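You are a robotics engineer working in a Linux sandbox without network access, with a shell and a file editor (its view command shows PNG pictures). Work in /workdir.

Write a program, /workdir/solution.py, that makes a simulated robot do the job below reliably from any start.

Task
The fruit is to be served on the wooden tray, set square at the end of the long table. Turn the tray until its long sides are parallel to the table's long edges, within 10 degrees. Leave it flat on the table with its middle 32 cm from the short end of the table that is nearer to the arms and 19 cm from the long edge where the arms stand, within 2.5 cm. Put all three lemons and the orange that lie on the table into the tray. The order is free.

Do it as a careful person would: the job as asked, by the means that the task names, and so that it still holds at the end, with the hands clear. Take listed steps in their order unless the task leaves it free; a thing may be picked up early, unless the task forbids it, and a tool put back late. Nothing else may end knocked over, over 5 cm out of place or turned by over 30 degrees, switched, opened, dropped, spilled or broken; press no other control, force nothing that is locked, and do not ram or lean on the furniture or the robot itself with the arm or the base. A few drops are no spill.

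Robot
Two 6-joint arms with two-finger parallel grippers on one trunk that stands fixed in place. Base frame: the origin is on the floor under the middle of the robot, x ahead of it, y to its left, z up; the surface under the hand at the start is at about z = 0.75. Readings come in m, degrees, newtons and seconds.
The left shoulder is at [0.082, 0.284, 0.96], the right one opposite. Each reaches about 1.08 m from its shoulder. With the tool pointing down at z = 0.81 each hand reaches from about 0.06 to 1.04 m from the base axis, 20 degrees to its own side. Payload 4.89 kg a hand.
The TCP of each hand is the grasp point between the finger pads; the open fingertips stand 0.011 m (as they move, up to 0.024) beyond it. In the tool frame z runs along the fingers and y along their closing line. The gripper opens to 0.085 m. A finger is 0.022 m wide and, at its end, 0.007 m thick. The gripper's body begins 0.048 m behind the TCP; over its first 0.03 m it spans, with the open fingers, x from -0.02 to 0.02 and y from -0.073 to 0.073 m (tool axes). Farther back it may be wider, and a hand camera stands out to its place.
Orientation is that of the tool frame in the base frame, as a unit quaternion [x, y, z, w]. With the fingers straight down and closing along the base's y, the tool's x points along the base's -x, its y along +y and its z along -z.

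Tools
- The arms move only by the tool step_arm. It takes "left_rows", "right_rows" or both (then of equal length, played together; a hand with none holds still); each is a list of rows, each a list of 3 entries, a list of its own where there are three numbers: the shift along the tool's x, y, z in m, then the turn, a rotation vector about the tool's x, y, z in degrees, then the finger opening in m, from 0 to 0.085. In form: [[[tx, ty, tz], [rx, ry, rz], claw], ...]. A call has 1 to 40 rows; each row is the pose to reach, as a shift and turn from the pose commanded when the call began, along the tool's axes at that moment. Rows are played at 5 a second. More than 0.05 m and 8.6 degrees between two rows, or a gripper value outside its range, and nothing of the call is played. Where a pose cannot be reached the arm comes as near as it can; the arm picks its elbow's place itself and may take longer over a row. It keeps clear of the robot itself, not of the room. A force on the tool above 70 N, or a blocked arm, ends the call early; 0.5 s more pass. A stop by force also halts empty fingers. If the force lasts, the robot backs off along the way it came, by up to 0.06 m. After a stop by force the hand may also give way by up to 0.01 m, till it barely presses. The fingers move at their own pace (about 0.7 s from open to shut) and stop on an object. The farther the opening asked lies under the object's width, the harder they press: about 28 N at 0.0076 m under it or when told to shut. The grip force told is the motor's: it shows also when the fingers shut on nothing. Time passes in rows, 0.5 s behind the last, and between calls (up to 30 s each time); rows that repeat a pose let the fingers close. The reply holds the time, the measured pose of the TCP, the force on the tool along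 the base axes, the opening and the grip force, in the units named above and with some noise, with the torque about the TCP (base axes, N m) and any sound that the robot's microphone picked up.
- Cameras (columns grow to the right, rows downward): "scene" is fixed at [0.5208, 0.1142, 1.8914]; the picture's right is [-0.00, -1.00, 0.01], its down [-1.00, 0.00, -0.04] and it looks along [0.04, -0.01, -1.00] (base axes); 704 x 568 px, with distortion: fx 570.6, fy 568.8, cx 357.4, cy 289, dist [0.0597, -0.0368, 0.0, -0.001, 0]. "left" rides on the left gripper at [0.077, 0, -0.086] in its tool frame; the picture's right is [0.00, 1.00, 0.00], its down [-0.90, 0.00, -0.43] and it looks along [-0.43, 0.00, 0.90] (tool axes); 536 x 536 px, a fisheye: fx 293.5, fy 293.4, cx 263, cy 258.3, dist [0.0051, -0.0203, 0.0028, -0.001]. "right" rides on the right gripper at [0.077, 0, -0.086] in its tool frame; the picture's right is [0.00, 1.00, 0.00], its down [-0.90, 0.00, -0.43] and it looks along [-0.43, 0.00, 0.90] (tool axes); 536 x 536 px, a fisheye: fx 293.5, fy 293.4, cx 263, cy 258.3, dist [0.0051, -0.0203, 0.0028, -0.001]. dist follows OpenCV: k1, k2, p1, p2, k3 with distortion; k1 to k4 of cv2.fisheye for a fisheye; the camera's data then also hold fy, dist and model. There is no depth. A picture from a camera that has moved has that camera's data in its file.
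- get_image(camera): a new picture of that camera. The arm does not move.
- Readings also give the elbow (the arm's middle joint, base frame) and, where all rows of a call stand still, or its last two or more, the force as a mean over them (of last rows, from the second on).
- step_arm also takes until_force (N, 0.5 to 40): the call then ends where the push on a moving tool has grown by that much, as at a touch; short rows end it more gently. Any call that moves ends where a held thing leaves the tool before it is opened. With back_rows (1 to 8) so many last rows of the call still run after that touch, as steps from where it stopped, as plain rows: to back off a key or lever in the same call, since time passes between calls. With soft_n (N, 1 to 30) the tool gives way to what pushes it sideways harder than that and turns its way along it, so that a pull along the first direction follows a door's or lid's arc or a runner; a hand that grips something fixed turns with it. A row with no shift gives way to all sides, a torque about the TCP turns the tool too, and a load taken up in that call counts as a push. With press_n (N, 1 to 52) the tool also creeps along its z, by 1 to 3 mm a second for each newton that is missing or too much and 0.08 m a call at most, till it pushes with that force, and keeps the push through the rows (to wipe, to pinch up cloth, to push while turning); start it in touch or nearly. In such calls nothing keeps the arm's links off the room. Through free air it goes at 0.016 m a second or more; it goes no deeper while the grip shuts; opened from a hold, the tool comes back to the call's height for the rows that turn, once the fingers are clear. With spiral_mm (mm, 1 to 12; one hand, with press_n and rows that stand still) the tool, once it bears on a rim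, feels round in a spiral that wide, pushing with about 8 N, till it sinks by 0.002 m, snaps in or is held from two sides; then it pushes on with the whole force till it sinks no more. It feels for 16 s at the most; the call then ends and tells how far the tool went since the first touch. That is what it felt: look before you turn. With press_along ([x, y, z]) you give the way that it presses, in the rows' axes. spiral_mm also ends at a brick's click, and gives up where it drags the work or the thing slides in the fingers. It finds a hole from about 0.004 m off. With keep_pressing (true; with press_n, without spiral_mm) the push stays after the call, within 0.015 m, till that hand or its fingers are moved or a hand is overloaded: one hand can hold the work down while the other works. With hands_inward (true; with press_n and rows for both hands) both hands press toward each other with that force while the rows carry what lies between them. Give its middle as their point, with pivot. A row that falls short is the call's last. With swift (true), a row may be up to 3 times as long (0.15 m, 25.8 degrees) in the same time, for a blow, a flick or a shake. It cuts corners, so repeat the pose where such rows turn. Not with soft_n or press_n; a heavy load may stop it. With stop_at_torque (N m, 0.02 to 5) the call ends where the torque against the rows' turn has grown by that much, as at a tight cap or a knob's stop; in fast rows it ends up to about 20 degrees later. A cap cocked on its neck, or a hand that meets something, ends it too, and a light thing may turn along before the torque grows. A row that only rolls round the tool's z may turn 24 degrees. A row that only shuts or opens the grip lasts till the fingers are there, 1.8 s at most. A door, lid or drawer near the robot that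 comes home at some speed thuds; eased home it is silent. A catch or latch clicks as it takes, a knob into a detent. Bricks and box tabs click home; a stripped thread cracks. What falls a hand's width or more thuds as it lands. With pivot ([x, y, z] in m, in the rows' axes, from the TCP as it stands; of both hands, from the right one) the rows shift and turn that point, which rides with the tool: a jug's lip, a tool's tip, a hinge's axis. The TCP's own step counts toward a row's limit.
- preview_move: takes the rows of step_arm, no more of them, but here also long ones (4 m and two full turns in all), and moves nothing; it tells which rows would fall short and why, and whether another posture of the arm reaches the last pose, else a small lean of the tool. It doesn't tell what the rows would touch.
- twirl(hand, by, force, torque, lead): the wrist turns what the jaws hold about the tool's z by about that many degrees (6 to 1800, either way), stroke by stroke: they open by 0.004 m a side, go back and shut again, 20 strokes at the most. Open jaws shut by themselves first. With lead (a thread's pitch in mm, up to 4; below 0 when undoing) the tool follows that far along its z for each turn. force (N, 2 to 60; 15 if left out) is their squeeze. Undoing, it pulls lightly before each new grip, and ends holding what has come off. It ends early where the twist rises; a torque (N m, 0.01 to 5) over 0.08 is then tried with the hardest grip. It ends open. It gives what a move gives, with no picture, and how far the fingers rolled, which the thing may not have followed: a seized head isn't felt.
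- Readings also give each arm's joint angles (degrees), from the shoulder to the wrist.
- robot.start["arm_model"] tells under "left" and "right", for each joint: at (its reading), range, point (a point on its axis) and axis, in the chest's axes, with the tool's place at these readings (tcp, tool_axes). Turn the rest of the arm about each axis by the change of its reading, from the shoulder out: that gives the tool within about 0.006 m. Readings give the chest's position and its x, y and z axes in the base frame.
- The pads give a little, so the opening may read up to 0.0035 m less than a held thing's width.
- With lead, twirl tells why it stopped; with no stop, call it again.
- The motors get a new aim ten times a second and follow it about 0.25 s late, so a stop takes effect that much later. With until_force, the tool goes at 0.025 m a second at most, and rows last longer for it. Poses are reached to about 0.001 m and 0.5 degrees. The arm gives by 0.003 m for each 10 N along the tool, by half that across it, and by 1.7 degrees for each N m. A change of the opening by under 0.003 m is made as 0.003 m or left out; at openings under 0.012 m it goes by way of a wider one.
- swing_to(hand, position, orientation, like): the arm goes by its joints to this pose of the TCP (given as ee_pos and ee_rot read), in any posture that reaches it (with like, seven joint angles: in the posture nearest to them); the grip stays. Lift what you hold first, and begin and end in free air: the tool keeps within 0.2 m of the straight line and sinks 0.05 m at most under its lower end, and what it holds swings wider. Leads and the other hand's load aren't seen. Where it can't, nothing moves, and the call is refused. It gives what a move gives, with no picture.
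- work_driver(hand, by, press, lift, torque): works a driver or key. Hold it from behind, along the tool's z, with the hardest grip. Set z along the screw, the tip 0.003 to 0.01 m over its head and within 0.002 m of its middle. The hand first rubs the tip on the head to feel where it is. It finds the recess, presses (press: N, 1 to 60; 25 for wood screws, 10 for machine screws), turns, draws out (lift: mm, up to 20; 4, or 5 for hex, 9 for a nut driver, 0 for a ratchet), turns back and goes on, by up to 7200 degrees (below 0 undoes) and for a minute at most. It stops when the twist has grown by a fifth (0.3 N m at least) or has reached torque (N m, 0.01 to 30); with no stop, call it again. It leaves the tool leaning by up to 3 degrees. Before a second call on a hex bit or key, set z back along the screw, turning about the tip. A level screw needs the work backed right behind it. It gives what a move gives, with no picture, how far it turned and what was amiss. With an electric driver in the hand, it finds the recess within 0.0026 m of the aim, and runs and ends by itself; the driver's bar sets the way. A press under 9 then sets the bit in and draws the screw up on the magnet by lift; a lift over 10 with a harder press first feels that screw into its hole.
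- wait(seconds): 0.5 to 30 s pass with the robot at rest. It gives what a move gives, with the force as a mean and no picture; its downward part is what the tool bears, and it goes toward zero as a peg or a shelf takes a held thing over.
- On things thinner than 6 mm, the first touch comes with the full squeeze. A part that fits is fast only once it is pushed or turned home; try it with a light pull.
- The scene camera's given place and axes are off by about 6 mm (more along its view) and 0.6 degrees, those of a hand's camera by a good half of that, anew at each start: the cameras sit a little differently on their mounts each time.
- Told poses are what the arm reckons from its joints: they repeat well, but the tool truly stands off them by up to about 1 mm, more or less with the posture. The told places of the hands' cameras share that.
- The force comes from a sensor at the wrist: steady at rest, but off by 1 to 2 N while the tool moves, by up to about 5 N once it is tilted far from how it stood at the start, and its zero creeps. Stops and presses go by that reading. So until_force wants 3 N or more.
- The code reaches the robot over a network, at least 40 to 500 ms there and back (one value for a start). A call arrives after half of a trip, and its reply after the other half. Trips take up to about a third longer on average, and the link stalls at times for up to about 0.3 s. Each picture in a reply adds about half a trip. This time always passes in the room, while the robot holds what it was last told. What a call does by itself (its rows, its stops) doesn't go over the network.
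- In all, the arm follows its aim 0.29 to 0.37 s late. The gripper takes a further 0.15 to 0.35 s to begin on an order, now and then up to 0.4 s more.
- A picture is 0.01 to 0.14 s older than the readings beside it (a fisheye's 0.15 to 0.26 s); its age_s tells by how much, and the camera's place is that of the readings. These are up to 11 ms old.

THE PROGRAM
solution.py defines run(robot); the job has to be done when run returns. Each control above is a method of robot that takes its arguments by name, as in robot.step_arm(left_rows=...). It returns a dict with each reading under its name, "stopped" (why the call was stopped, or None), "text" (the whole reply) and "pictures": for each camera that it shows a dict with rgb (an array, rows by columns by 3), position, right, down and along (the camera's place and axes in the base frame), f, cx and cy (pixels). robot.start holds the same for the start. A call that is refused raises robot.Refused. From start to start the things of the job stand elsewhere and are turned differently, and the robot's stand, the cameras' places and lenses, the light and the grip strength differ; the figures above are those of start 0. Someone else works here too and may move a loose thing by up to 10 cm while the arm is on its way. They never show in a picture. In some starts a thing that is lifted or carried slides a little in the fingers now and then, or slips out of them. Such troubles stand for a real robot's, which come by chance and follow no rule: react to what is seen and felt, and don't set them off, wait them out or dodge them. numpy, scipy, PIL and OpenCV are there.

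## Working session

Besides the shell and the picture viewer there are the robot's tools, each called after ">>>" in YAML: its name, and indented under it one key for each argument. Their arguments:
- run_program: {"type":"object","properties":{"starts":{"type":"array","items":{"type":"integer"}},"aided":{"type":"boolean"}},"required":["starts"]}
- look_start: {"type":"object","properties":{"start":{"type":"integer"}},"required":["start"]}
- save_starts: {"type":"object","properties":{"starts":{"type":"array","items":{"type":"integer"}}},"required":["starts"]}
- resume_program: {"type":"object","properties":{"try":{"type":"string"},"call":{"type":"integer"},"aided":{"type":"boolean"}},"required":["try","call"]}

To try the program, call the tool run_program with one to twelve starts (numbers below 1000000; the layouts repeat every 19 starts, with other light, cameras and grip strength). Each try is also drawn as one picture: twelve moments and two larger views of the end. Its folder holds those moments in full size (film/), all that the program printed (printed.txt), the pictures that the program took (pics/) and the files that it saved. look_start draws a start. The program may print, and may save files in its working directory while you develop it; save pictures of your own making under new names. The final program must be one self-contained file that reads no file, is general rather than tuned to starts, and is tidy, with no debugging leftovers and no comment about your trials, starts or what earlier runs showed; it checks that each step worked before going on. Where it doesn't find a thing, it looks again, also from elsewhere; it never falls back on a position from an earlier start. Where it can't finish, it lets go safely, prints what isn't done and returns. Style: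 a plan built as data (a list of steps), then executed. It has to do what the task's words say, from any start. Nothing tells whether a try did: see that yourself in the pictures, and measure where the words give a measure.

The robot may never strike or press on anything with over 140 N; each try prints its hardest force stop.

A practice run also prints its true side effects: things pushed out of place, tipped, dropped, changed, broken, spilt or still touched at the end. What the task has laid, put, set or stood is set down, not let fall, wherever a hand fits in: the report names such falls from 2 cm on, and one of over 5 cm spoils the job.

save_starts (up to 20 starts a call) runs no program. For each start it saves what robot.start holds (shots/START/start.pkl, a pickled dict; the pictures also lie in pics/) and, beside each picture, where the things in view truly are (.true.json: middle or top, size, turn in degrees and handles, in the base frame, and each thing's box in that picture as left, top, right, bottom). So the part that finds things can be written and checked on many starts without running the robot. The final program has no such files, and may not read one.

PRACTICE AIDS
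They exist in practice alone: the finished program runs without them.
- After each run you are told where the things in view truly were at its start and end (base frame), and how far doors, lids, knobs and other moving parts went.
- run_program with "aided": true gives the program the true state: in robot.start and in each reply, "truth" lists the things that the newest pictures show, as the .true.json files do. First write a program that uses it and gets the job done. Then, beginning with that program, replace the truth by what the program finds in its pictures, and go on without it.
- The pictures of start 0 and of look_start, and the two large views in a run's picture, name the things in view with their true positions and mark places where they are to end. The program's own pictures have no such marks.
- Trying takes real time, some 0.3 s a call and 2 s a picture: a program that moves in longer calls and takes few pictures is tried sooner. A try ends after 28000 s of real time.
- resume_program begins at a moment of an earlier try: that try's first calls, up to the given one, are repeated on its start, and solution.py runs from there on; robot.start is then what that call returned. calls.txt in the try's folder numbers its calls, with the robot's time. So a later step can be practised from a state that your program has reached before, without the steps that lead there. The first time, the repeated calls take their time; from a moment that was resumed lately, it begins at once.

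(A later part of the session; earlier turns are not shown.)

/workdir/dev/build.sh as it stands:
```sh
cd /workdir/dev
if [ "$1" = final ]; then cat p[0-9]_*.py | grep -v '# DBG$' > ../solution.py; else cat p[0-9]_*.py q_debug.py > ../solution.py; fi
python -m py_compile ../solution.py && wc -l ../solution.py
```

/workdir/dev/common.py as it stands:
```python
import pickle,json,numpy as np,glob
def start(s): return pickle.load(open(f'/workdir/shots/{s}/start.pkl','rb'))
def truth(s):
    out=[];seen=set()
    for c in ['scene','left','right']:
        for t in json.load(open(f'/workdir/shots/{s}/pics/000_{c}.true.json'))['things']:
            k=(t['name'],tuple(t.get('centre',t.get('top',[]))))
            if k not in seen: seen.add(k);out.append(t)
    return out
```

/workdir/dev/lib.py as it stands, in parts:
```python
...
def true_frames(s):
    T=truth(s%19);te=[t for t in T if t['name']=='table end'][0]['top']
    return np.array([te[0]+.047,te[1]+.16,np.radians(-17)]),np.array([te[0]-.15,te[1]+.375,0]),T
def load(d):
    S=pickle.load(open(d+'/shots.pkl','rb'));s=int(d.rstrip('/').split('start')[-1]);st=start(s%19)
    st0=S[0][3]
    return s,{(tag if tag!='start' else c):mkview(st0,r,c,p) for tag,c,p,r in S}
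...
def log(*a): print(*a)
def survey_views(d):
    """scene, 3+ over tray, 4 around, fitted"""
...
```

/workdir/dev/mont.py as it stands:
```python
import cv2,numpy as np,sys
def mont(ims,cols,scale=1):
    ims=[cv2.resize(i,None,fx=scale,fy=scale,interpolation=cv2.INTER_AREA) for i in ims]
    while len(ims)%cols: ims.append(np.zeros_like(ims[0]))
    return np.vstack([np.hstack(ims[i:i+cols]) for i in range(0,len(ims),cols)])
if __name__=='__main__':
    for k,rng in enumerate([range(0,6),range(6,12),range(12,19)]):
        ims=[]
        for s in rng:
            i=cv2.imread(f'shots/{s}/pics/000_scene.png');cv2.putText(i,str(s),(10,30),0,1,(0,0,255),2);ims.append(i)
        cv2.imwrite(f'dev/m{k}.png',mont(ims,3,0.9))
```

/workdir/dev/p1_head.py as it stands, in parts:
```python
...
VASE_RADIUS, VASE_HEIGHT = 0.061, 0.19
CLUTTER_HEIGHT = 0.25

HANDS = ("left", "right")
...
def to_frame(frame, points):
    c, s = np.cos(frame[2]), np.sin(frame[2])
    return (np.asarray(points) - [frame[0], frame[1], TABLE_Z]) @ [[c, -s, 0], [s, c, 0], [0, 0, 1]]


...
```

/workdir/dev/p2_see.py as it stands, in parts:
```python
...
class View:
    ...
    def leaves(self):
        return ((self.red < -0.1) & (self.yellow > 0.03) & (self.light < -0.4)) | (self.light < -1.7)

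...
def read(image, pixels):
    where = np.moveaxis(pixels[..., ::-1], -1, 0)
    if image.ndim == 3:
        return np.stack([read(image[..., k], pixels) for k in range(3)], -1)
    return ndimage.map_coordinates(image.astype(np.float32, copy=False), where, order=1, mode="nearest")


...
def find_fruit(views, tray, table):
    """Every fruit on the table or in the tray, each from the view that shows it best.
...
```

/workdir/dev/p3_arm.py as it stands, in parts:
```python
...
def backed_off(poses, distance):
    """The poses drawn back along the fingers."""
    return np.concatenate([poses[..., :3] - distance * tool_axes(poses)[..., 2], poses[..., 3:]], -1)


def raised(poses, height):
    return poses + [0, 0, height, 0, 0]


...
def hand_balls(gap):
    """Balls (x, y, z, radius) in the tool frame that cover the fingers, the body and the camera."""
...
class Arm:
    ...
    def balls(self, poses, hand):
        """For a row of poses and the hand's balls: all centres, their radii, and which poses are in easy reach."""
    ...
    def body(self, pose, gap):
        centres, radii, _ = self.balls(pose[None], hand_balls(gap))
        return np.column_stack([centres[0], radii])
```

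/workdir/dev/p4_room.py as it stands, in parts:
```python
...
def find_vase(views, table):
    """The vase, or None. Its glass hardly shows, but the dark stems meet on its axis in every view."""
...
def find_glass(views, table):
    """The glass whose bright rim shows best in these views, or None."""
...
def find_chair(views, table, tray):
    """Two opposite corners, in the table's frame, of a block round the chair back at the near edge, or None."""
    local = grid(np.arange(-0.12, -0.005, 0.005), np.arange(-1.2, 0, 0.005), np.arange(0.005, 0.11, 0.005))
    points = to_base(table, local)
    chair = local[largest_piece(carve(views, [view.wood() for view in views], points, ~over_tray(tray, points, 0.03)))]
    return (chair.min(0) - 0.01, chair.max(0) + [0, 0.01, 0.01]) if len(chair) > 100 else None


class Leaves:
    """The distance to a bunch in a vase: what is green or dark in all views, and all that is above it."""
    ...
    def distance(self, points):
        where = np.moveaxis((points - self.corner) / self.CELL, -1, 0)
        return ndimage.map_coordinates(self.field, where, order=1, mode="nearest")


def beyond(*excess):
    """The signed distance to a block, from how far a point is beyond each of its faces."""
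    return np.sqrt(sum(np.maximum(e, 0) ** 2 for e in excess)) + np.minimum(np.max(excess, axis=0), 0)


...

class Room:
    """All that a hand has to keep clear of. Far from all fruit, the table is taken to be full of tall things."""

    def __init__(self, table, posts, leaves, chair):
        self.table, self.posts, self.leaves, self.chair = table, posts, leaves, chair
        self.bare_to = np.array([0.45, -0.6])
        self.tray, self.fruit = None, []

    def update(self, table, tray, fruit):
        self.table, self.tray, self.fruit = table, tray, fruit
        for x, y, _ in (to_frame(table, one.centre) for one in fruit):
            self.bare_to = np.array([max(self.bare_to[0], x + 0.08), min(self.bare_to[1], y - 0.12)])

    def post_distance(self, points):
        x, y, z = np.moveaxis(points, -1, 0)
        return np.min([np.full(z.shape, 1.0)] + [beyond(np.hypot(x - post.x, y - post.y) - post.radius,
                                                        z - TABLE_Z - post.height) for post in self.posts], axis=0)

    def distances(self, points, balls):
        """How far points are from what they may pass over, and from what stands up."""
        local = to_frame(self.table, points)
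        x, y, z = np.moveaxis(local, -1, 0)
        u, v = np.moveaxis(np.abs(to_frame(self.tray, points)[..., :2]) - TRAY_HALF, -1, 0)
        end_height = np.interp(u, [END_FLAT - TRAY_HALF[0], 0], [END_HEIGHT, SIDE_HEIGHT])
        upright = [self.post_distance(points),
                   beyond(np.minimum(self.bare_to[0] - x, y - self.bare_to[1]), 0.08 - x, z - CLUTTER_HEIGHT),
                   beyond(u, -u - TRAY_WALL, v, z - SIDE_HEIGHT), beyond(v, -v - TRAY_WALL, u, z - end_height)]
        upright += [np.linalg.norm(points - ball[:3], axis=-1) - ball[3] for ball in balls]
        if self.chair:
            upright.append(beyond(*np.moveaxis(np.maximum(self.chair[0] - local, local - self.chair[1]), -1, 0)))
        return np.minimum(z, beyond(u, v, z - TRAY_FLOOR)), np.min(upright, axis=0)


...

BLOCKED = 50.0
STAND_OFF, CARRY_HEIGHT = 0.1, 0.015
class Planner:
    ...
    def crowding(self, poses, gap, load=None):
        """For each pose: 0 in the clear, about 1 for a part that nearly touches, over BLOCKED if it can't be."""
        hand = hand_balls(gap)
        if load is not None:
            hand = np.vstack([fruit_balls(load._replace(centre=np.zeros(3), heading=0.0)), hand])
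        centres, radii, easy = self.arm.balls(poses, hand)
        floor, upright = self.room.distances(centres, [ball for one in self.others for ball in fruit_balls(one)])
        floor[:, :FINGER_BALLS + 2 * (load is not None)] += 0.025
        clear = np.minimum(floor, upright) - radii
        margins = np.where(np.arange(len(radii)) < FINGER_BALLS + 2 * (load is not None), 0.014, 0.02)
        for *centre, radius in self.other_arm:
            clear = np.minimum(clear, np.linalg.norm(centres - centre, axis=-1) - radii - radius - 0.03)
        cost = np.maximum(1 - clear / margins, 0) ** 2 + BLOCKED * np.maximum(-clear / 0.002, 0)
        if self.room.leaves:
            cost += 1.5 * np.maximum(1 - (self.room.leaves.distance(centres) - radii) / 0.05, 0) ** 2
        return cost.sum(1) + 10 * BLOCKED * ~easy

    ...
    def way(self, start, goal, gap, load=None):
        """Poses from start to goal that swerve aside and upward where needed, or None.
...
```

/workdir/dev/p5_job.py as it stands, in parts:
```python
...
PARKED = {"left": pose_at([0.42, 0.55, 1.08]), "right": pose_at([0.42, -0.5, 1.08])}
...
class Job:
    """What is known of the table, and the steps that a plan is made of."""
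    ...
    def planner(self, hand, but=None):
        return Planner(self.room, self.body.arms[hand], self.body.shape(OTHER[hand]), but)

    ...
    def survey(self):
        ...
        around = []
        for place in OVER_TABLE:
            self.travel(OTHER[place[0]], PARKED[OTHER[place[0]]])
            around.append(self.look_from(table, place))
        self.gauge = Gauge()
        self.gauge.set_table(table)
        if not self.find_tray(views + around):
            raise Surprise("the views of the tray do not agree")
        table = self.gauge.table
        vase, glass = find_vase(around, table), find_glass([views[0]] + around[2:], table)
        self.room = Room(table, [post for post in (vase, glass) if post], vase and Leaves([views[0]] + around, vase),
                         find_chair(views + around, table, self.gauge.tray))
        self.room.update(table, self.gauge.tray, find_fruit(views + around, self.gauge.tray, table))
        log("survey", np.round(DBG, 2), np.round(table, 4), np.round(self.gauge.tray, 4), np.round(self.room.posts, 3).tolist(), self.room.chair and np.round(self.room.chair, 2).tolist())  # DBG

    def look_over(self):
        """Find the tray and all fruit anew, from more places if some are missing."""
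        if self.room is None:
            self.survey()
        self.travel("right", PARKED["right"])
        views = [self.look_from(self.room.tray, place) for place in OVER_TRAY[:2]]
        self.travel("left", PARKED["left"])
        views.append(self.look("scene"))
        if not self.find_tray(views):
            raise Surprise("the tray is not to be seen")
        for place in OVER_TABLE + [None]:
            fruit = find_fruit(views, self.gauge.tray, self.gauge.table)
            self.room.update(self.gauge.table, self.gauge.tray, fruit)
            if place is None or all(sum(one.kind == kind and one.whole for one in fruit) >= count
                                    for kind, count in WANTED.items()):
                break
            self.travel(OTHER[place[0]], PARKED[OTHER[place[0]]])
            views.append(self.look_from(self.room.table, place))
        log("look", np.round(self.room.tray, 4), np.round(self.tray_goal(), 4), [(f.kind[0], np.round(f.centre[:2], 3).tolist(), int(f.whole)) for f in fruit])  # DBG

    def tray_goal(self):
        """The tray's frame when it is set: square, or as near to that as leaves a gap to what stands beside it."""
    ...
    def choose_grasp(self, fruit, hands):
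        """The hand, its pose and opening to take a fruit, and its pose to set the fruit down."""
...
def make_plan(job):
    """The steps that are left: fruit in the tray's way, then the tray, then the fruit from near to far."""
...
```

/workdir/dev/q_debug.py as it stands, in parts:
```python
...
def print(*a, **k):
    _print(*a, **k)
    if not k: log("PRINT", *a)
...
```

View /workdir/dev/a.png

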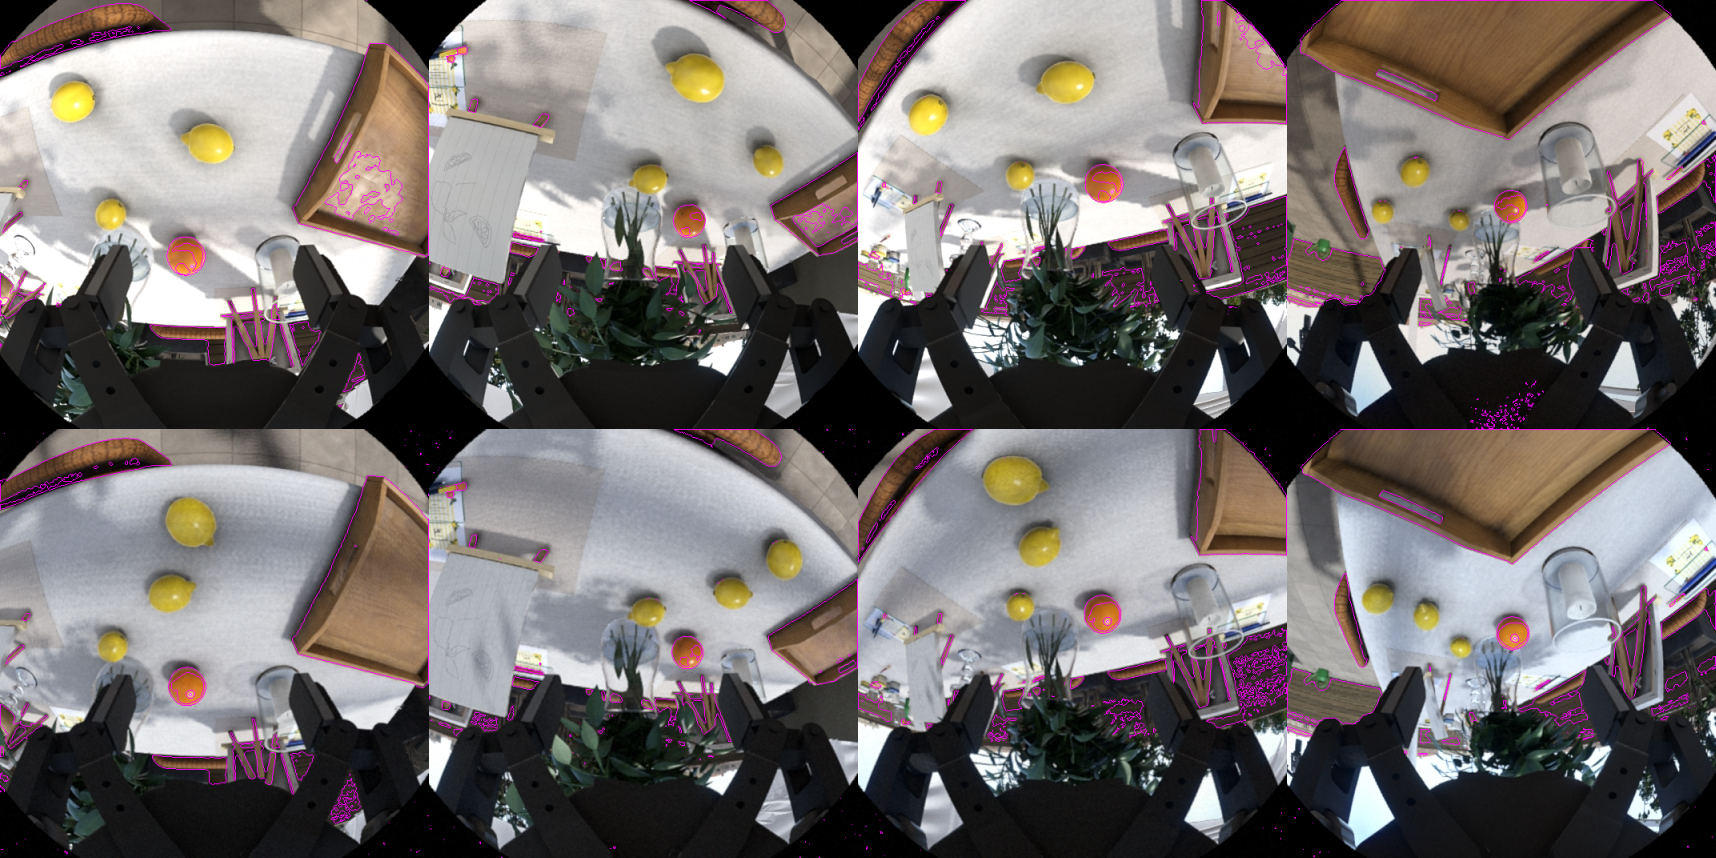

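```bash
cd /workdir/dev; python - <<'E'
s=open('p4_room.py').read()
a=s.index('class Room:');b=s.index('    def post_distance')
s=s[:a]+'''class Room:
    """All that a hand has to keep clear of. Beyond the fruit, the table is taken to be full of tall things."""

    def __init__(self, table, tray, fruit, posts, leaves, chair):
        self.table, self.tray, self.fruit = table, tray, fruit
        self.posts, self.leaves, self.chair = posts, leaves, chair
        places = [to_frame(table, one.centre)[:2] * [1, -1] + [0.08, 0.12] for one in fruit if one.whole]
        self.bare_width, self.bare_length = np.max(places + [[0.45, 0.7]], axis=0)

    def vague_distance(self, points):
        """How far points are from leaves and from where unseen things may stand."""
        x, y, z = np.moveaxis(to_frame(self.table, points), -1, 0)
        clutter = beyond(np.minimum(self.bare_width - x, self.bare_length + y), BARE_MARGIN - x, z - CLUTTER_HEIGHT)
        return np.minimum(clutter, self.leaves.distance(points)) if self.leaves else clutter

'''+s[b:]
s=s.replace('''        x, y, z = np.moveaxis(local, -1, 0)
        u, v =''','''        z = local[..., 2]
        u, v =''')
s=s.replace('''                   beyond(np.minimum(self.bare_to[0] - x, y - self.bare_to[1]), 0.08 - x, z - CLUTTER_HEIGHT),
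''','')
s=s.replace('''        if self.room.leaves:
            cost += 1.5 * np.maximum(1 - (self.room.leaves.distance(centres) - radii) / 0.05, 0) ** 2
''','''        cost += 1.5 * np.maximum(1 - (self.room.vague_distance(centres) - radii) / 0.045, 0) ** 2
''').replace("BLOCKED = 50.0","BLOCKED = 500.0")
open('p4_room.py','w').write(s)
s=open('p1_head.py').read()
s=s.replace("CLUTTER_HEIGHT = 0.25","CLUTTER_HEIGHT, BARE_MARGIN = 0.25, 0.17")
open('p1_head.py','w').write(s)
s=open('p5_job.py').read()
a=s.index("        table = self.gauge.table\n        vase, glass");b=s.index('        log("survey"')
s=s[:a]+'''        table, tray = self.gauge.table, self.gauge.tray
        vase, glass = find_vase(around, table), find_glass([views[0]] + around[2:], table)
        self.room = Room(table, tray, find_fruit(views + around, tray, table), [post for post in (vase, glass) if post],
                         vase and Leaves([views[0]] + around, vase), find_chair(views + around, table, tray))
'''+s[b:]
s=s.replace("            self.room.update(self.gauge.table, self.gauge.tray, fruit)\n","            self.room.table, self.room.tray, self.room.fruit = self.gauge.table, self.gauge.tray, fruit\n")
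open('p5_job.py','w').write(s)
E
cat >> lib.py <<'E'
class _R: pass
def offline_job(d):
    n=int(d.split('start')[-1]);views,around,g=survey_views(d)
    r=_R();r.start=dict(start(n%19));j=Job(r);j.gauge=g
    for h in HANDS: r.start[h+'_ee_pos']=PARKED[h][:3]
    table,tray=g.table,g.tray
    vase,glass=find_vase(around,table),find_glass([views[0]]+around[2:],table)
    j.room=Room(table,tray,find_fruit(views+around,tray,table),[p for p in(vase,glass) if p],Leaves([views[0]]+around,vase),find_chair(views+around,table,tray))
    return j,views,around
E
cat > t13.py <<'E'
from lib import *
from scipy.spatial import cKDTree
np.set_printoptions(precision=3,suppress=True,linewidth=200)
P0=cKDTree(np.load('plant.npz')['P']);things=pickle.load(open('things.pkl','rb'))
def true_clear(c,r):
    d=1
    for k,(cc,size,yaw,tilt,z) in things.items():
        if ('canvas' in k[0] or 'easel' in k[0]) and z:
            l=to_frame((*cc[:2],np.radians(yaw)),c);d=min(d,(beyond(abs(l[...,0])-size[0]/2,abs(l[...,1])-max(size[1]/2,.04),c[...,2]-z[1])-r).min())
    v=(beyond(np.hypot(c[...,0]-.911,c[...,1]+.213)-.059,c[...,2]-.934)-r).min()
    gl=(beyond(np.hypot(c[...,0]-.926,c[...,1]-.091)-.0485,c[...,2]-.886)-r).min()
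    return f'easel {d:.3f} vase {v:.3f} glass {gl:.3f} plant {(P0.query(c)[0]-r).min():.3f}'
if __name__=='__main__':
  for d in sys.argv[1:]:
    n=int(d.split('start')[-1]);j,_,_=offline_job(d);off=np.append(true_frames(n)[1][:2]-[.54,.575],0);print(d,off)
    j.room.tray=j.tray_goal()
    for st in make_plan(j):
        if st.action==j.pick:
            f=st.arguments[0];t0=time.time()
            hand,grasp,gap,spot=j.choose_grasp(f,HANDS)
            w=j.planner(hand,f).way(raised(grasp,.015),raised(spot,.015),2*f.radius,f)
            w0=j.planner(hand).way(PARKED[hand],backed_off(grasp,.1),gap)
            c,rad,_=j.body.arms[hand].balls(np.vstack([w0,grasp,backed_off(grasp,.05),w]),hand_balls(gap))
            print('    ',true_clear(c-off,rad),'way',(len(w),(w[:,2].max()-.75-f.radius).round(3)),f'{time.time()-t0:.1f}s')
            j.room.fruit=[f._replace(centre=spot[:3],in_tray=True) if o is f else o for o in j.room.fruit]
E
python t13.py ../runs/011_start4[0-3] | grep -v "] [lr][a-z]* 0.0[0-9]* .[- 0-9.]* 0\.. " | cut -c1-170
```

```text
../runs/011_start40 [ 0.05 -0.1   0.  ]
     easel 0.253 vase 0.240 glass 0.195 plant 0.155 way (35, np.float64(0.066)) 0.7s
     easel 0.166 vase 0.155 glass 0.102 plant 0.057 way (27, np.float64(0.074)) 0.5s
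 grasp lemon [ 0.863 -0.318  0.775] 0.0253 135 [10001.8     2. ] right 0.079 [-25.  30.] [0.82 0.04] [-20.  30.]
     easel 0.085 vase 0.013 glass 0.012 plant 0.033 way (28, np.float64(0.065)) 0.6s
 grasp orange [ 0.95  -0.193  0.784] 0.0338 0 [10001.6     2.5] right 0.085 [-35.  40.] [0.84 0.28] [40. 40.]
     easel 0.102 vase 0.018 glass 0.021 plant 0.039 way (40, np.float64(0.066)) 0.8s
../runs/011_start41 [-0.  -0.1  0. ]
     easel 0.234 vase 0.143 glass 0.126 plant 0.057 way (39, np.float64(0.082)) 0.7s
     easel 0.112 vase 0.112 glass 0.112 plant 0.064 way (42, np.float64(0.077)) 0.7s
 grasp lemon [ 0.814 -0.317  0.775] 0.0252 135 [5519.5    2.2] right 0.08 [-20.  35.] [0.77 0.04] [-20.  35.]
     easel 0.096 vase 0.016 glass 0.011 plant 0.039 way (28, np.float64(0.071)) 0.6s
 grasp orange [ 0.901 -0.193  0.784] 0.0344 0 [1.8 2.6] left 0.085 [-35.  40.] [0.79 0.25] [-40.  40.]
     easel 0.102 vase 0.018 glass 0.010 plant 0.048 way (35, np.float64(0.066)) 0.7s
../runs/011_start42 [-0.05 -0.05  0.  ]
     easel 0.245 vase 0.157 glass 0.133 plant 0.083 way (38, np.float64(0.075)) 0.7s
     easel 0.106 vase 0.112 glass 0.114 plant 0.065 way (41, np.float64(0.077)) 0.7s
 grasp lemon [ 0.763 -0.261  0.775] 0.0252 135 [1.6 2.1] left 0.08 [-20.  35.] [0.74 0.32] [-20.  35.]
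     easel 0.102 vase 0.019 glass 0.029 plant 0.043 way (46, np.float64(0.07)) 0.9s
 grasp orange [ 0.848 -0.139  0.784] 0.0341 0 [2.5 2.4] right 0.085 [-25.  40.] [0.72 0.09] [-20.  40.]
     easel 0.107 vase 0.018 glass 0.022 plant 0.033 way (23, np.float64(0.067)) 0.6s
../runs/011_start43 [ 0.05 -0.05  0.  ]
     easel 0.255 vase 0.172 glass 0.126 plant 0.092 way (38, np.float64(0.08)) 0.7s
 grasp lemon [ 0.77  -0.151  0.775] 0.0255 110 [0.5 0.4] right 0.078 [-60.  10.] [0.7  0.15] [-60.  10.]
     easel 0.131 vase 0.129 glass 0.127 plant 0.057 way (30, np.float64(0.078)) 0.6s
 grasp lemon [ 0.867 -0.265  0.775] 0.0251 140 [6724.5    1.5] right 0.08 [-15.  35.] [0.83 0.18] [-20.  35.]
     easel 0.084 vase 0.018 glass 0.021 plant 0.043 way (35, np.float64(0.071)) 0.7s
 grasp orange [ 0.952 -0.14   0.784] 0.0342 0 [5001.9    3.7] right 0.085 [-30.  40.] [0.82 0.09] [20. 30.]
     easel 0.103 vase 0.017 glass 0.020 plant 0.037 way (25, np.float64(0.067)) 0.6s
```

```bash
cd /workdir/dev; sed -i 's/(load is not None), 0.014, 0.02)/(load is not None), 0.014, 0.026)/' p4_room.py; sh build.sh
```

```text
1201 ../solution.py
```

>>> run_program:
  starts: [43,44,45,46,47,48,49,50]
  aided: true

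```text
start 43: the program ran to its end; ended at 281 s after 124 calls; force stops 0; side effects: none; picture: runs/012_start43/film.png
truly, at the start (base frame, m): wooden tray middle [0.787, 0.31, 0.783], turned -107.0 degrees; table end top [0.74, 0.15, 0.75], turned -90.0 degrees; lemon middle [0.866, -0.266, 0.775], turned -50.0 degrees; tray top [0.787, 0.31, 0.761], turned -107.0 degrees; lemon middle [0.767, -0.148, 0.776], turned 110.0 degrees; lemon middle [0.673, -0.116, 0.778], turned 41.0 degrees; orange middle [0.947, -0.139, 0.784], turned -123.0 degrees; sketched canvas middle [0.831, -0.517, 0.891], turned -94.0 degrees; table easel middle [0.824, -0.512, 0.855], turned -94.0 degrees; tied ruscus bunch middle [0.992, -0.246, 1.038], turned -90.0 degrees; easel back leg middle [0.866, -0.515, 0.85], turned to 26.0 degrees (shut 0.0, open 26.0); glass vase middle [0.961, -0.263, 0.842], turned -90.0 degrees; linen placemat middle [0.775, -0.552, 0.751], its own corners [[0.661, -0.393, 0.751], [0.663, -0.713, 0.751], [0.889, -0.711, 0.751], [0.887, -0.391, 0.751]], 100% lying open
truly, at the end (base frame, m): wooden tray middle [0.77, 0.224, 0.781], turned -94.0 degrees; table end top [0.74, 0.15, 0.75], turned -90.0 degrees; lemon middle [0.827, 0.172, 0.784], turned -43.0 degrees; tray top [0.77, 0.224, 0.759], turned -94.0 degrees; lemon middle [0.702, 0.154, 0.785], turned 119.0 degrees; lemon middle [0.721, 0.305, 0.787], turned 46.0 degrees; orange middle [0.819, 0.084, 0.793], turned -73.0 degrees
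truly, parts that move: easel back leg turns from 0 (shut) to 26 (open) degrees: 26 at the start, 14.5 to 26 on the way, 14.5 at the end; wing nut turns from -180 (shut) to 0 (open) degrees: -0 at the start, -0 to -0 on the way, -0 at the end; easel back leg turns from 0 (shut) to 26 (open) degrees: 26 at the start, 26 to 26 on the way, 26 at the end; easel back leg turns from 0 (shut) to 26 (open) degrees: 14.5 at the start, 14.5 to 14.5 on the way, 14.5 at the end
The tray is set and the fruit is served.

start 44: the program ran to its end; ended at 281 s after 122 calls; force stops 0; side effects: none; picture: runs/012_start44/film.png
truly, at the start (base frame, m): wooden tray middle [0.737, 0.36, 0.783], turned -107.0 degrees; table end top [0.69, 0.2, 0.75], turned -90.0 degrees; lemon middle [0.816, -0.216, 0.775], turned -50.0 degrees; tray top [0.737, 0.36, 0.761], turned -107.0 degrees; lemon middle [0.667, -0.067, 0.776], turned 98.0 degrees; lemon middle [0.62, -0.234, 0.778], turned -90.0 degrees; orange middle [0.897, -0.089, 0.784], turned -123.0 degrees; sketched canvas middle [0.781, -0.467, 0.891], turned -94.0 degrees; tied ruscus bunch middle [0.942, -0.196, 1.038], turned -90.0 degrees; table easel middle [0.774, -0.462, 0.855], turned -94.0 degrees; glass vase middle [0.911, -0.213, 0.842], turned -90.0 degrees; easel back leg middle [0.816, -0.465, 0.85], turned to 26.0 degrees (shut 0.0, open 26.0)
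truly, at the end (base frame, m): wooden tray middle [0.72, 0.273, 0.781], turned -94.0 degrees; table end top [0.69, 0.2, 0.75], turned -90.0 degrees; lemon middle [0.782, 0.281, 0.784], turned -23.0 degrees; tray top [0.72, 0.273, 0.759], turned -94.0 degrees; lemon middle [0.667, 0.353, 0.785], turned 117.0 degrees; lemon middle [0.654, 0.197, 0.787], turned -110.0 degrees; orange middle [0.771, 0.135, 0.793], turned -143.0 degrees; sketched canvas middle [0.781, -0.467, 0.891], turned -94.0 degrees; paper slip middle [0.642, -0.622, 0.755], its own corners [[0.636, -0.602, 0.756], [0.636, -0.641, 0.755], [0.649, -0.641, 0.755], [0.649, -0.602, 0.756]], 100% lying open; ball pen middle [0.655, -0.63, 0.76], turned -82.0 degrees; flat paint brush middle [0.666, -0.632, 0.76], turned 97.0 degrees; table easel middle [0.774, -0.462, 0.855], turned -94.0 degrees; glass palette middle [0.671, -0.616, 0.753], turned -88.0 degrees; linen placemat middle [0.725, -0.502, 0.751], its own corners [[0.611, -0.343, 0.751], [0.613, -0.663, 0.751], [0.839, -0.661, 0.751], [0.837, -0.341, 0.751]], 100% lying open
truly, parts that move: easel back leg turns from 0 (shut) to 26 (open) degrees: 26 at the start, 14.5 to 26 on the way, 14.5 at the end; wing nut turns from -180 (shut) to 0 (open) degrees: -0 at the start, -0 to -0 on the way, -0 at the end; easel back leg turns from 0 (shut) to 26 (open) degrees: 14.5 at the start, 14.5 to 14.5 on the way, 14.5 at the end; easel back leg turns from 0 (shut) to 26 (open) degrees: 26 at the start, 26 to 26 on the way, 26 at the end
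The tray is set and the fruit is served.

start 45: the program ran to its end; ended at 316 s after 123 calls; force stops 0; side effects: none; picture: runs/012_start45/film.png
truly, at the start (base frame, m): wooden tray middle [0.687, 0.36, 0.783], turned -107.0 degrees; table end top [0.64, 0.2, 0.75], turned -90.0 degrees; lemon middle [0.766, -0.216, 0.775], turned -50.0 degrees; tray top [0.687, 0.36, 0.761], turned -107.0 degrees; lemon middle [0.582, -0.037, 0.776], turned 104.0 degrees; lemon middle [0.57, -0.234, 0.778], turned -90.0 degrees; orange middle [0.847, -0.089, 0.784], turned -123.0 degrees; tied ruscus bunch middle [0.892, -0.196, 1.038], turned -90.0 degrees; sketched canvas middle [0.731, -0.467, 0.891], turned -94.0 degrees; table easel middle [0.724, -0.462, 0.855], turned -94.0 degrees; easel back leg middle [0.766, -0.465, 0.85], turned to 26.0 degrees (shut 0.0, open 26.0); glass vase middle [0.861, -0.213, 0.842], turned -90.0 degrees; half burnt candle middle [0.885, -0.522, 0.892], turned -70.0 degrees; linen placemat middle [0.675, -0.502, 0.751], its own corners [[0.561, -0.343, 0.751], [0.563, -0.663, 0.751], [0.789, -0.661, 0.751], [0.787, -0.341, 0.751]], 100% lying open; glass candle holder middle [0.885, -0.522, 0.81], turned -90.0 degrees; half burnt candle middle [0.875, 0.093, 0.803], turned -70.0 degrees
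truly, at the end (base frame, m): wooden tray middle [0.672, 0.277, 0.781], turned -94.0 degrees; table end top [0.64, 0.2, 0.75], turned -90.0 degrees; lemon middle [0.736, 0.347, 0.784], turned -69.0 degrees; tray top [0.672, 0.277, 0.759], turned -94.0 degrees; lemon middle [0.617, 0.358, 0.785], turned 119.0 degrees; lemon middle [0.673, 0.23, 0.787], turned -65.0 degrees; orange middle [0.722, 0.14, 0.793], turned -98.0 degrees; sketched canvas middle [0.731, -0.467, 0.891], turned -94.0 degrees; paper slip middle [0.592, -0.622, 0.755], its own corners [[0.586, -0.602, 0.756], [0.586, -0.641, 0.755], [0.599, -0.641, 0.755], [0.599, -0.602, 0.756]], 100% lying open; table easel middle [0.724, -0.462, 0.855], turned -94.0 degrees; flat paint brush middle [0.616, -0.632, 0.76], turned 97.0 degrees; ball pen middle [0.605, -0.63, 0.76], turned -82.0 degrees; glass palette middle [0.621, -0.616, 0.753], turned -88.0 degrees; easel back leg middle [0.766, -0.465, 0.85], turned to 26.0 degrees (shut 0.0, open 26.0); linen placemat middle [0.675, -0.502, 0.751], its own corners [[0.561, -0.343, 0.751], [0.563, -0.663, 0.751], [0.789, -0.661, 0.751], [0.787, -0.341, 0.751]], 100% lying open; workshop card middle [0.669, -0.603, 0.751], its own corners [[0.578, -0.541, 0.751], [0.575, -0.661, 0.751], [0.76, -0.664, 0.751], [0.763, -0.544, 0.751]], 100% lying open
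truly, parts that move: easel back leg turns from 0 (shut) to 26 (open) degrees: 26 at the start, 14.5 to 26 on the way, 26 at the end; wing nut turns from -180 (shut) to 0 (open) degrees: -0 at the start, -0 to -0 on the way, -0 at the end; easel back leg turns from 0 (shut) to 26 (open) degrees: 26 at the start, 26 to 26 on the way, 26 at the end; easel back leg turns from 0 (shut) to 26 (open) degrees: 14.5 at the start, 14.5 to 14.5 on the way, 14.5 at the end
The tray is set and the fruit is served.

start 46: the program ran to its end; ended at 294 s after 128 calls; force stops 0; side effects: none; picture: runs/012_start46/film.png
truly, at the start (base frame, m): wooden tray middle [0.687, 0.31, 0.783], turned -107.0 degrees; table end top [0.64, 0.15, 0.75], turned -90.0 degrees; lemon middle [0.766, -0.266, 0.775], turned -50.0 degrees; tray top [0.687, 0.31, 0.761], turned -107.0 degrees; lemon middle [0.618, -0.137, 0.776], turned -163.0 degrees; lemon middle [0.57, -0.284, 0.778], turned -90.0 degrees; orange middle [0.847, -0.139, 0.784], turned -123.0 degrees; tied ruscus bunch middle [0.892, -0.246, 1.038], turned -90.0 degrees; glass vase middle [0.861, -0.263, 0.842], turned -90.0 degrees; sketched canvas middle [0.731, -0.517, 0.891], turned -94.0 degrees; easel back leg middle [0.766, -0.515, 0.85], turned to 26.0 degrees (shut 0.0, open 26.0); table easel middle [0.724, -0.512, 0.855], turned -94.0 degrees; half burnt candle middle [0.875, 0.043, 0.803], turned -70.0 degrees; candle glass middle [0.876, 0.041, 0.818], turned -90.0 degrees; easel back leg middle [0.999, 0.005, 0.85], turned to 14.5 degrees (shut 0.0, open 26.0); sketched canvas middle [1.016, 0.007, 0.891], turned 97.0 degrees
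truly, at the end (base frame, m): wooden tray middle [0.672, 0.226, 0.781], turned -94.0 degrees; table end top [0.64, 0.15, 0.75], turned -90.0 degrees; lemon middle [0.741, 0.325, 0.784], turned -54.0 degrees; tray top [0.672, 0.226, 0.759], turned -94.0 degrees; lemon middle [0.614, 0.304, 0.785], turned -158.0 degrees; lemon middle [0.672, 0.178, 0.787], turned -65.0 degrees; orange middle [0.603, 0.099, 0.793], turned -133.0 degrees; sketched canvas middle [0.731, -0.517, 0.891], turned -94.0 degrees; table easel middle [0.724, -0.512, 0.855], turned -94.0 degrees; paper slip middle [0.592, -0.672, 0.755], its own corners [[0.586, -0.652, 0.756], [0.586, -0.691, 0.755], [0.599, -0.691, 0.755], [0.599, -0.652, 0.756]], 100% lying open; flat paint brush middle [0.616, -0.682, 0.76], turned 97.0 degrees; ball pen middle [0.605, -0.68, 0.76], turned -82.0 degrees; easel back leg middle [0.766, -0.515, 0.85], turned to 26.0 degrees (shut 0.0, open 26.0); glass palette middle [0.621, -0.666, 0.753], turned -88.0 degrees; linen placemat middle [0.675, -0.552, 0.751], its own corners [[0.561, -0.393, 0.751], [0.563, -0.713, 0.751], [0.789, -0.711, 0.751], [0.787, -0.391, 0.751]], 100% lying open; workshop card middle [0.669, -0.653, 0.751], its own corners [[0.578, -0.591, 0.751], [0.575, -0.711, 0.751], [0.76, -0.714, 0.751], [0.763, -0.594, 0.751]], 100% lying open
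truly, parts that move: easel back leg turns from 0 (shut) to 26 (open) degrees: 26 at the start, 26 to 26 on the way, 26 at the end; easel back leg turns from 0 (shut) to 26 (open) degrees: 14.5 at the start, 14.5 to 14.5 on the way, 14.5 at the end; easel back leg turns from 0 (shut) to 26 (open) degrees: 26 at the start, 14.5 to 26 on the way, 26 at the end; wing nut turns from -180 (shut) to 0 (open) degrees: -0 at the start, -0 to -0 on the way, -0 at the end
The tray is set and the fruit is served.

start 47: the program ran to its end; ended at 286 s after 124 calls; force stops 0; side effects: none; picture: runs/012_start47/film.png
truly, at the start (base frame, m): wooden tray middle [0.736, 0.31, 0.783], turned -107.0 degrees; table end top [0.69, 0.15, 0.75], turned -90.0 degrees; lemon middle [0.816, -0.266, 0.775], turned -50.0 degrees; tray top [0.736, 0.31, 0.761], turned -107.0 degrees; lemon middle [0.585, -0.107, 0.776], turned -40.0 degrees; lemon middle [0.62, -0.284, 0.778], turned -90.0 degrees; orange middle [0.897, -0.139, 0.784], turned -123.0 degrees; tied ruscus bunch middle [0.942, -0.246, 1.038], turned -90.0 degrees
truly, at the end (base frame, m): wooden tray middle [0.721, 0.223, 0.781], turned -94.0 degrees; table end top [0.69, 0.15, 0.75], turned -90.0 degrees; lemon middle [0.789, 0.32, 0.784], turned -44.0 degrees; tray top [0.721, 0.223, 0.759], turned -94.0 degrees; lemon middle [0.67, 0.298, 0.785], turned -40.0 degrees; lemon middle [0.719, 0.172, 0.787], turned -108.0 degrees; orange middle [0.769, 0.086, 0.793], turned -113.0 degrees; sketched canvas middle [0.781, -0.517, 0.891], turned -94.0 degrees; table easel middle [0.774, -0.512, 0.855], turned -94.0 degrees; flat paint brush middle [0.666, -0.681, 0.76], turned 97.0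 degrees; ball pen middle [0.655, -0.68, 0.76], turned -82.0 degrees; glass palette middle [0.671, -0.666, 0.753], turned -88.0 degrees
truly, parts that move: easel back leg turns from 0 (shut) to 26 (open) degrees: 14.5 at the start, 14.5 to 26 on the way, 14.5 at the end; wing nut turns from -180 (shut) to 0 (open) degrees: -0 at the start, -0 to -0 on the way, -0 at the end; easel back leg turns from 0 (shut) to 26 (open) degrees: 14.5 at the start, 14.5 to 14.5 on the way, 14.5 at the end; easel back leg turns from 0 (shut) to 26 (open) degrees: 26 at the start, 26 to 26 on the way, 26 at the end
The tray is set and the fruit is served.

start 48: the program ran to its end; ended at 291 s after 125 calls; force stops 0; side effects: none; picture: runs/012_start48/film.png
truly, at the start (base frame, m): wooden tray middle [0.737, 0.26, 0.783], turned -107.0 degrees; table end top [0.69, 0.1, 0.75], turned -90.0 degrees; lemon middle [0.816, -0.316, 0.775], turned -50.0 degrees; tray top [0.737, 0.26, 0.761], turned -107.0 degrees; lemon middle [0.689, -0.165, 0.776], turned 134.0 degrees; lemon middle [0.573, -0.172, 0.778], turned -90.0 degrees; orange middle [0.897, -0.189, 0.784], turned -123.0 degrees; tied ruscus bunch middle [0.942, -0.296, 1.038], turned -90.0 degrees
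truly, at the end (base frame, m): wooden tray middle [0.72, 0.176, 0.781], turned -94.0 degrees; table end top [0.69, 0.1, 0.75], turned -90.0 degrees; lemon middle [0.774, 0.034, 0.784], turned -49.0 degrees; tray top [0.72, 0.176, 0.759], turned -94.0 degrees; lemon middle [0.714, 0.134, 0.785], turned 140.0 degrees; lemon middle [0.665, 0.251, 0.787], turned -110.0 degrees; orange middle [0.779, 0.25, 0.793], turned -127.0 degrees; sketched canvas middle [0.781, -0.567, 0.891], turned -94.0 degrees; table easel middle [0.774, -0.562, 0.855], turned -94.0 degrees
truly, parts that move: easel back leg turns from 0 (shut) to 26 (open) degrees: 14.5 at the start, 14.5 to 26 on the way, 14.5 at the end; wing nut turns from -180 (shut) to 0 (open) degrees: -0 at the start, -0 to -0 on the way, -0 at the end; easel back leg turns from 0 (shut) to 26 (open) degrees: 14.5 at the start, 14.5 to 14.5 on the way, 14.5 at the end; easel back leg turns from 0 (shut) to 26 (open) degrees: 26 at the start, 26 to 26 on the way, 26 at the end
The tray is set and the fruit is served.

start 49: the program ran to its end; ended at 322 s after 148 calls; force stops 0; side effects: none; picture: runs/012_start49/film.png
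truly, at the start (base frame, m): wooden tray middle [0.787, 0.26, 0.783], turned -107.0 degrees; table end top [0.74, 0.1, 0.75], turned -90.0 degrees; lemon middle [0.866, -0.316, 0.775], turned -50.0 degrees; tray top [0.787, 0.26, 0.761], turned -107.0 degrees; lemon middle [0.756, -0.126, 0.776], turned -69.0 degrees; lemon middle [0.67, -0.334, 0.778], turned -90.0 degrees; orange middle [0.947, -0.189, 0.784], turned -123.0 degrees; tied ruscus bunch middle [0.992, -0.296, 1.038], turned -90.0 degrees; sketched canvas middle [0.831, -0.567, 0.891], turned -94.0 degrees; glass vase middle [0.961, -0.313, 0.842], turned -90.0 degrees; table easel middle [0.824, -0.562, 0.855], turned -94.0 degrees
truly, at the end (base frame, m): wooden tray middle [0.77, 0.174, 0.781], turned -94.0 degrees; table end top [0.74, 0.1, 0.75], turned -90.0 degrees; lemon middle [0.824, 0.034, 0.784], turned -41.0 degrees; tray top [0.77, 0.174, 0.759], turned -94.0 degrees; lemon middle [0.716, 0.252, 0.785], turned -60.0 degrees; lemon middle [0.767, 0.126, 0.787], turned -108.0 degrees; orange middle [0.698, 0.045, 0.793], turned -118.0 degrees
truly, parts that move: easel back leg turns from 0 (shut) to 26 (open) degrees: 14.5 at the start, 14.5 to 26 on the way, 14.5 at the end; wing nut turns from -180 (shut) to 0 (open) degrees: -0 at the start, -0 to -0 on the way, -0 at the end; easel back leg turns from 0 (shut) to 26 (open) degrees: 14.5 at the start, 14.5 to 14.5 on the way, 14.5 at the end; easel back leg turns from 0 (shut) to 26 (open) degrees: 26 at the start, 26 to 26 on the way, 26 at the end
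The tray is set and the fruit is served.

start 50: the program ran to its end; ended at 334 s after 149 calls; force stops 0; side effects: none; picture: runs/012_start50/film.png
truly, at the start (base frame, m): wooden tray middle [0.737, 0.31, 0.783], turned -107.0 degrees; table end top [0.69, 0.15, 0.75], turned -90.0 degrees; lemon middle [0.816, -0.266, 0.775], turned -50.0 degrees; tray top [0.737, 0.31, 0.761], turned -107.0 degrees; lemon middle [0.707, -0.133, 0.776], turned 107.0 degrees; lemon middle [0.614, -0.12, 0.778], turned 111.0 degrees; orange middle [0.897, -0.139, 0.784], turned -123.0 degrees; tied ruscus bunch middle [0.942, -0.246, 1.038], turned -90.0 degrees; glass vase middle [0.911, -0.263, 0.842], turned -90.0 degrees; sketched canvas middle [0.781, -0.517, 0.891], turned -94.0 degrees; table easel middle [0.774, -0.512, 0.855], turned -94.0 degrees; easel back leg middle [0.816, -0.515, 0.85], turned to 26.0 degrees (shut 0.0, open 26.0)
truly, at the end (base frame, m): wooden tray middle [0.719, 0.225, 0.781], turned -94.0 degrees; table end top [0.69, 0.15, 0.75], turned -90.0 degrees; lemon middle [0.773, 0.082, 0.784], turned -49.0 degrees; tray top [0.719, 0.225, 0.759], turned -94.0 degrees; lemon middle [0.714, 0.182, 0.785], turned 117.0 degrees; lemon middle [0.666, 0.303, 0.787], turned 116.0 degrees; orange middle [0.783, 0.295, 0.793], turned -123.0 degrees; sketched canvas middle [0.781, -0.517, 0.891], turned -94.0 degrees; table easel middle [0.774, -0.512, 0.855], turned -94.0 degrees; paper slip middle [0.642, -0.672, 0.755], its own corners [[0.636, -0.652, 0.756], [0.636, -0.691, 0.755], [0.649, -0.691, 0.755], [0.649, -0.652, 0.756]], 100% lying open; flat paint brush middle [0.666, -0.682, 0.76], turned 97.0 degrees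; ball pen middle [0.655, -0.68, 0.76], turned -82.0 degrees; glass palette middle [0.671, -0.666, 0.753], turned -88.0 degrees; linen placemat middle [0.725, -0.552, 0.751], its own corners [[0.611, -0.393, 0.751], [0.613, -0.713, 0.751], [0.839, -0.711, 0.751], [0.837, -0.391, 0.751]], 100% lying open
truly, parts that move: easel back leg turns from 0 (shut) to 26 (open) degrees: 26 at the start, 14.5 to 26 on the way, 14.5 at the end; wing nut turns from -180 (shut) to 0 (open) degrees: -0 at the start, -0 to -0 on the way, -0 at the end
The tray is set and the fruit is served.
```

```bash
cd /workdir/runs; for n in 49 50; do echo == $n; grep "look\|tray" 012_start$n/log.txt | cut -c1-170; done; python - <<'E'
import re,glob
for f in sorted(glob.glob('/workdir/runs/012*/log.txt')):
    L=open(f).read().splitlines();o=[]
    H=[l for l in L if ' held' in l]
    for a,b,c in zip(H[::3],H[1::3],H[2::3]):
        g=lambda l:float(l.split()[2]);z=lambda l:float(re.findall(r'[-\d.]+',l)[-1])
        o.append(f'{g(a):.0f}/{g(b):.0f} dz{(z(c)-z(a))*1000:.0f}')
    print(f[-16:-8],o,[l[:60] for l in L if 'STOP' in l and 'touch' not in l])
E
```

```text
== 49
  55.3 look [ 0.787   0.2606 -0.2941] [ 0.7704  0.1749 -0.068 ] [('l', [0.756, -0.124], 1), ('o', [0.95, -0.193], 1), ('l', [0.866, -0.312], 1), ('l', [0.672, -0.33], 1)]
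  65.9  grip tray [ 0.7866  0.2603 -0.2959]
  73.2  tray [(0.0107, [0.4, 3.0, 0.3]), (0.0104, [-2.7, -6.4, 1.1])]
  77.3    MOVED wooden tray [0.769 0.176 0.786] -94.0
  77.3  tray [(0.0107, [0.1, 5.3, -6.3]), (0.0107, [-0.9, -5.2, -0.5])]
  81.6  tray [(0.0107, [0.1, -0.3, 0.0]), (0.0107, [0.7, -0.7, 0.3])]
 106.4 look [ 0.7691  0.1779 -0.0697] [ 0.7703  0.1746 -0.0682] [('l', [0.756, -0.124], 1), ('o', [0.95, -0.192], 1), ('l', [0.668, -0.337], 1), ('l', [0.866, -0.311], 1)
 116.4  grip tray [ 0.7696  0.1772 -0.0705]
 122.9  tray [(0.0107, [0.0, 2.7, 0.5]), (0.0104, [-1.2, -7.6, 2.1])]
 124.4  tray [(0.0107, [0.3, 4.9, -5.1]), (0.0104, [-0.5, -5.4, -4.5])]
 128.8  tray [(0.0107, [-0.3, 0.4, 1.2]), (0.0104, [0.3, -1.1, 0.4])]
 153.6 look [ 0.7698  0.1743 -0.0672] [ 0.7702  0.175  -0.0686] [('l', [0.756, -0.123], 1), ('o', [0.951, -0.193], 1), ('l', [0.666, -0.336], 1), ('l', [0.865, -0.311], 1
 318.3 look [ 0.77    0.1744 -0.0675] [ 0.7702  0.1749 -0.0687] [('l', [0.715, 0.254], 1), ('l', [0.768, 0.129], 1), ('o', [0.697, 0.046], 1), ('l', [0.821, 0.037], 1)]
 321.6 PRINT The tray is set and the fruit is served.
== 50
  55.2 look [ 0.7379  0.3117 -0.2958] [ 0.7208  0.2251 -0.0667] [('o', [0.901, -0.142], 1), ('l', [0.615, -0.129], 1), ('l', [0.708, -0.143], 1), ('l', [0.816, -0.268], 1
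  65.5  grip tray [ 0.7375  0.3098 -0.2906]
  72.4  tray [(0.0109, [0.1, 4.7, 2.1]), (0.0105, [-1.7, -7.0, 2.0])]
  76.6    MOVED wooden tray [0.72  0.225 0.784] -94.0
  76.6  tray [(0.0109, [0.2, 6.8, 0.1]), (0.0105, [-0.4, -5.7, -5.3])]
  80.4  tray [(0.0109, [-0.1, 1.1, 0.1]), (0.0105, [0.1, -0.9, -1.6])]
 105.3 look [ 0.7212  0.2217 -0.0687] [ 0.7205  0.2252 -0.0667] [('l', [0.616, -0.124], 1), ('l', [0.709, -0.138], 1), ('o', [0.902, -0.142], 1), ('l', [0.816, -0.268], 1
 115.2  grip tray [ 0.7214  0.2242 -0.0672]
 122.5  tray [(0.0109, [0.1, 6.4, 1.2]), (0.0105, [-0.2, -5.0, 2.7])]
 124.0    MOVED wooden tray [0.72  0.226 0.788] -94.0
 124.0  tray [(0.0109, [-0.2, 5.5, -5.9]), (0.0105, [-0.6, -6.4, -4.5])]
 128.4  tray [(0.0109, [-1.0, 0.2, 1.2]), (0.0105, [1.0, -0.5, 1.2])]
 153.4 look [ 0.7197  0.2228 -0.0674] [ 0.7202  0.2256 -0.0669] [('l', [0.616, -0.124], 1), ('l', [0.709, -0.138], 1), ('o', [0.9, -0.141], 1), ('l', [0.816, -0.268], 1)]
 330.4 look [ 0.7198  0.2231 -0.0682] [ 0.7201  0.2257 -0.067 ] [('l', [0.667, 0.3], 1), ('l', [0.715, 0.181], 1), ('o', [0.782, 0.296], 1), ('l', [0.77, 0.086], 1)]
 333.8 PRINT The tray is set and the fruit is served.
_start43 ['12/12 dz9', '12/12 dz11', '11/19 dz9', '12/13 dz8'] []Traceback (most recent call last):
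  File "<stdin>", line 7, in <module>
  File "<stdin>", line 6, in <lambda>
ValueError: could not convert string to float: 'stopped'
```

```bash
cd /workdir/dev; cat > sumlog.py <<'E'
import re,glob,sys
for f in sorted(glob.glob(f'/workdir/runs/{sys.argv[1]}*/log.txt')):
    L=open(f).read().splitlines();o=[]
    H=[l for l in L if l.split()[1]=='held']
    for a,b,c in zip(H[::3],H[1::3],H[2::3]):
        g=lambda l:float(l.split()[2]);z=lambda l:float(re.findall(r'[-\d.]+',l)[-1])
        o.append(f'{g(a):.0f}/{g(b):.0f}:{(z(c)-z(a))*1000:.0f}')
    T=[re.findall(r'([-\d.]+)\]\)',l) for l in L if ' tray [(' in l][1::3]
    print(f.split('/')[-2],*o,T,[l[:90] for l in L if ('STOP' in l and 'touch' not in l) or 'TEXT' in l])
E
python sumlog.py 012; python sumlog.py 011
```

```text
012_start43 12/12:9 12/12:11 11/19:9 12/13:8 [['-5.9', '-3.9']] []
012_start44 12/12:9 13/13:10 13/12:9 12/12:9 [['-4.9', '-4.0']] [' 170.7    STOP stopped in row 3 (right hand): the held thing left the tool; the commanded ']
012_start45 17/18:9 12/12:9 19/18:9 15/15:8 [['-6.1', '-4.3']] []
012_start46 10/10:9 13/13:9 11/10:9 10/11:9 [['-6.3', '-3.4']] []
012_start47 12/12:10 14/13:9 12/21:10 17/17:8 [['-6.7', '0.5']] []
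012_start48 13/12:10 13/13:9 12/12:15 12/13:9 [['-5.1', '-4.4']] [' 249.1    STOP stopped in row 3 (right hand): the held thing left the tool; the commanded ']
012_start49 14/14:12 12/13:10 12/13:10 11/11:16 [['-6.3', '-0.5'], ['-5.1', '-4.5']] []
012_start50 22/22:9 17/17:9 15/16:8 23/23:9 [['0.1', '-5.3'], ['-5.9', '-4.5']] []
011_start40 11/11:9 16/15:10 11/12:10 18/17:8 [['-5.1', '-4.5']] []
011_start41 11/11:9 13/12:9 13/10:9 11/10:9 [['-6.0', '-3.6']] []
011_start42 17/17:10 12/11:10 14/11:9 16/16:12 [['-5.2', '-3.0']] []
011_start43 13/13:9 13/13:9 12/12:9 [['-5.3', '-4.4']] []
```

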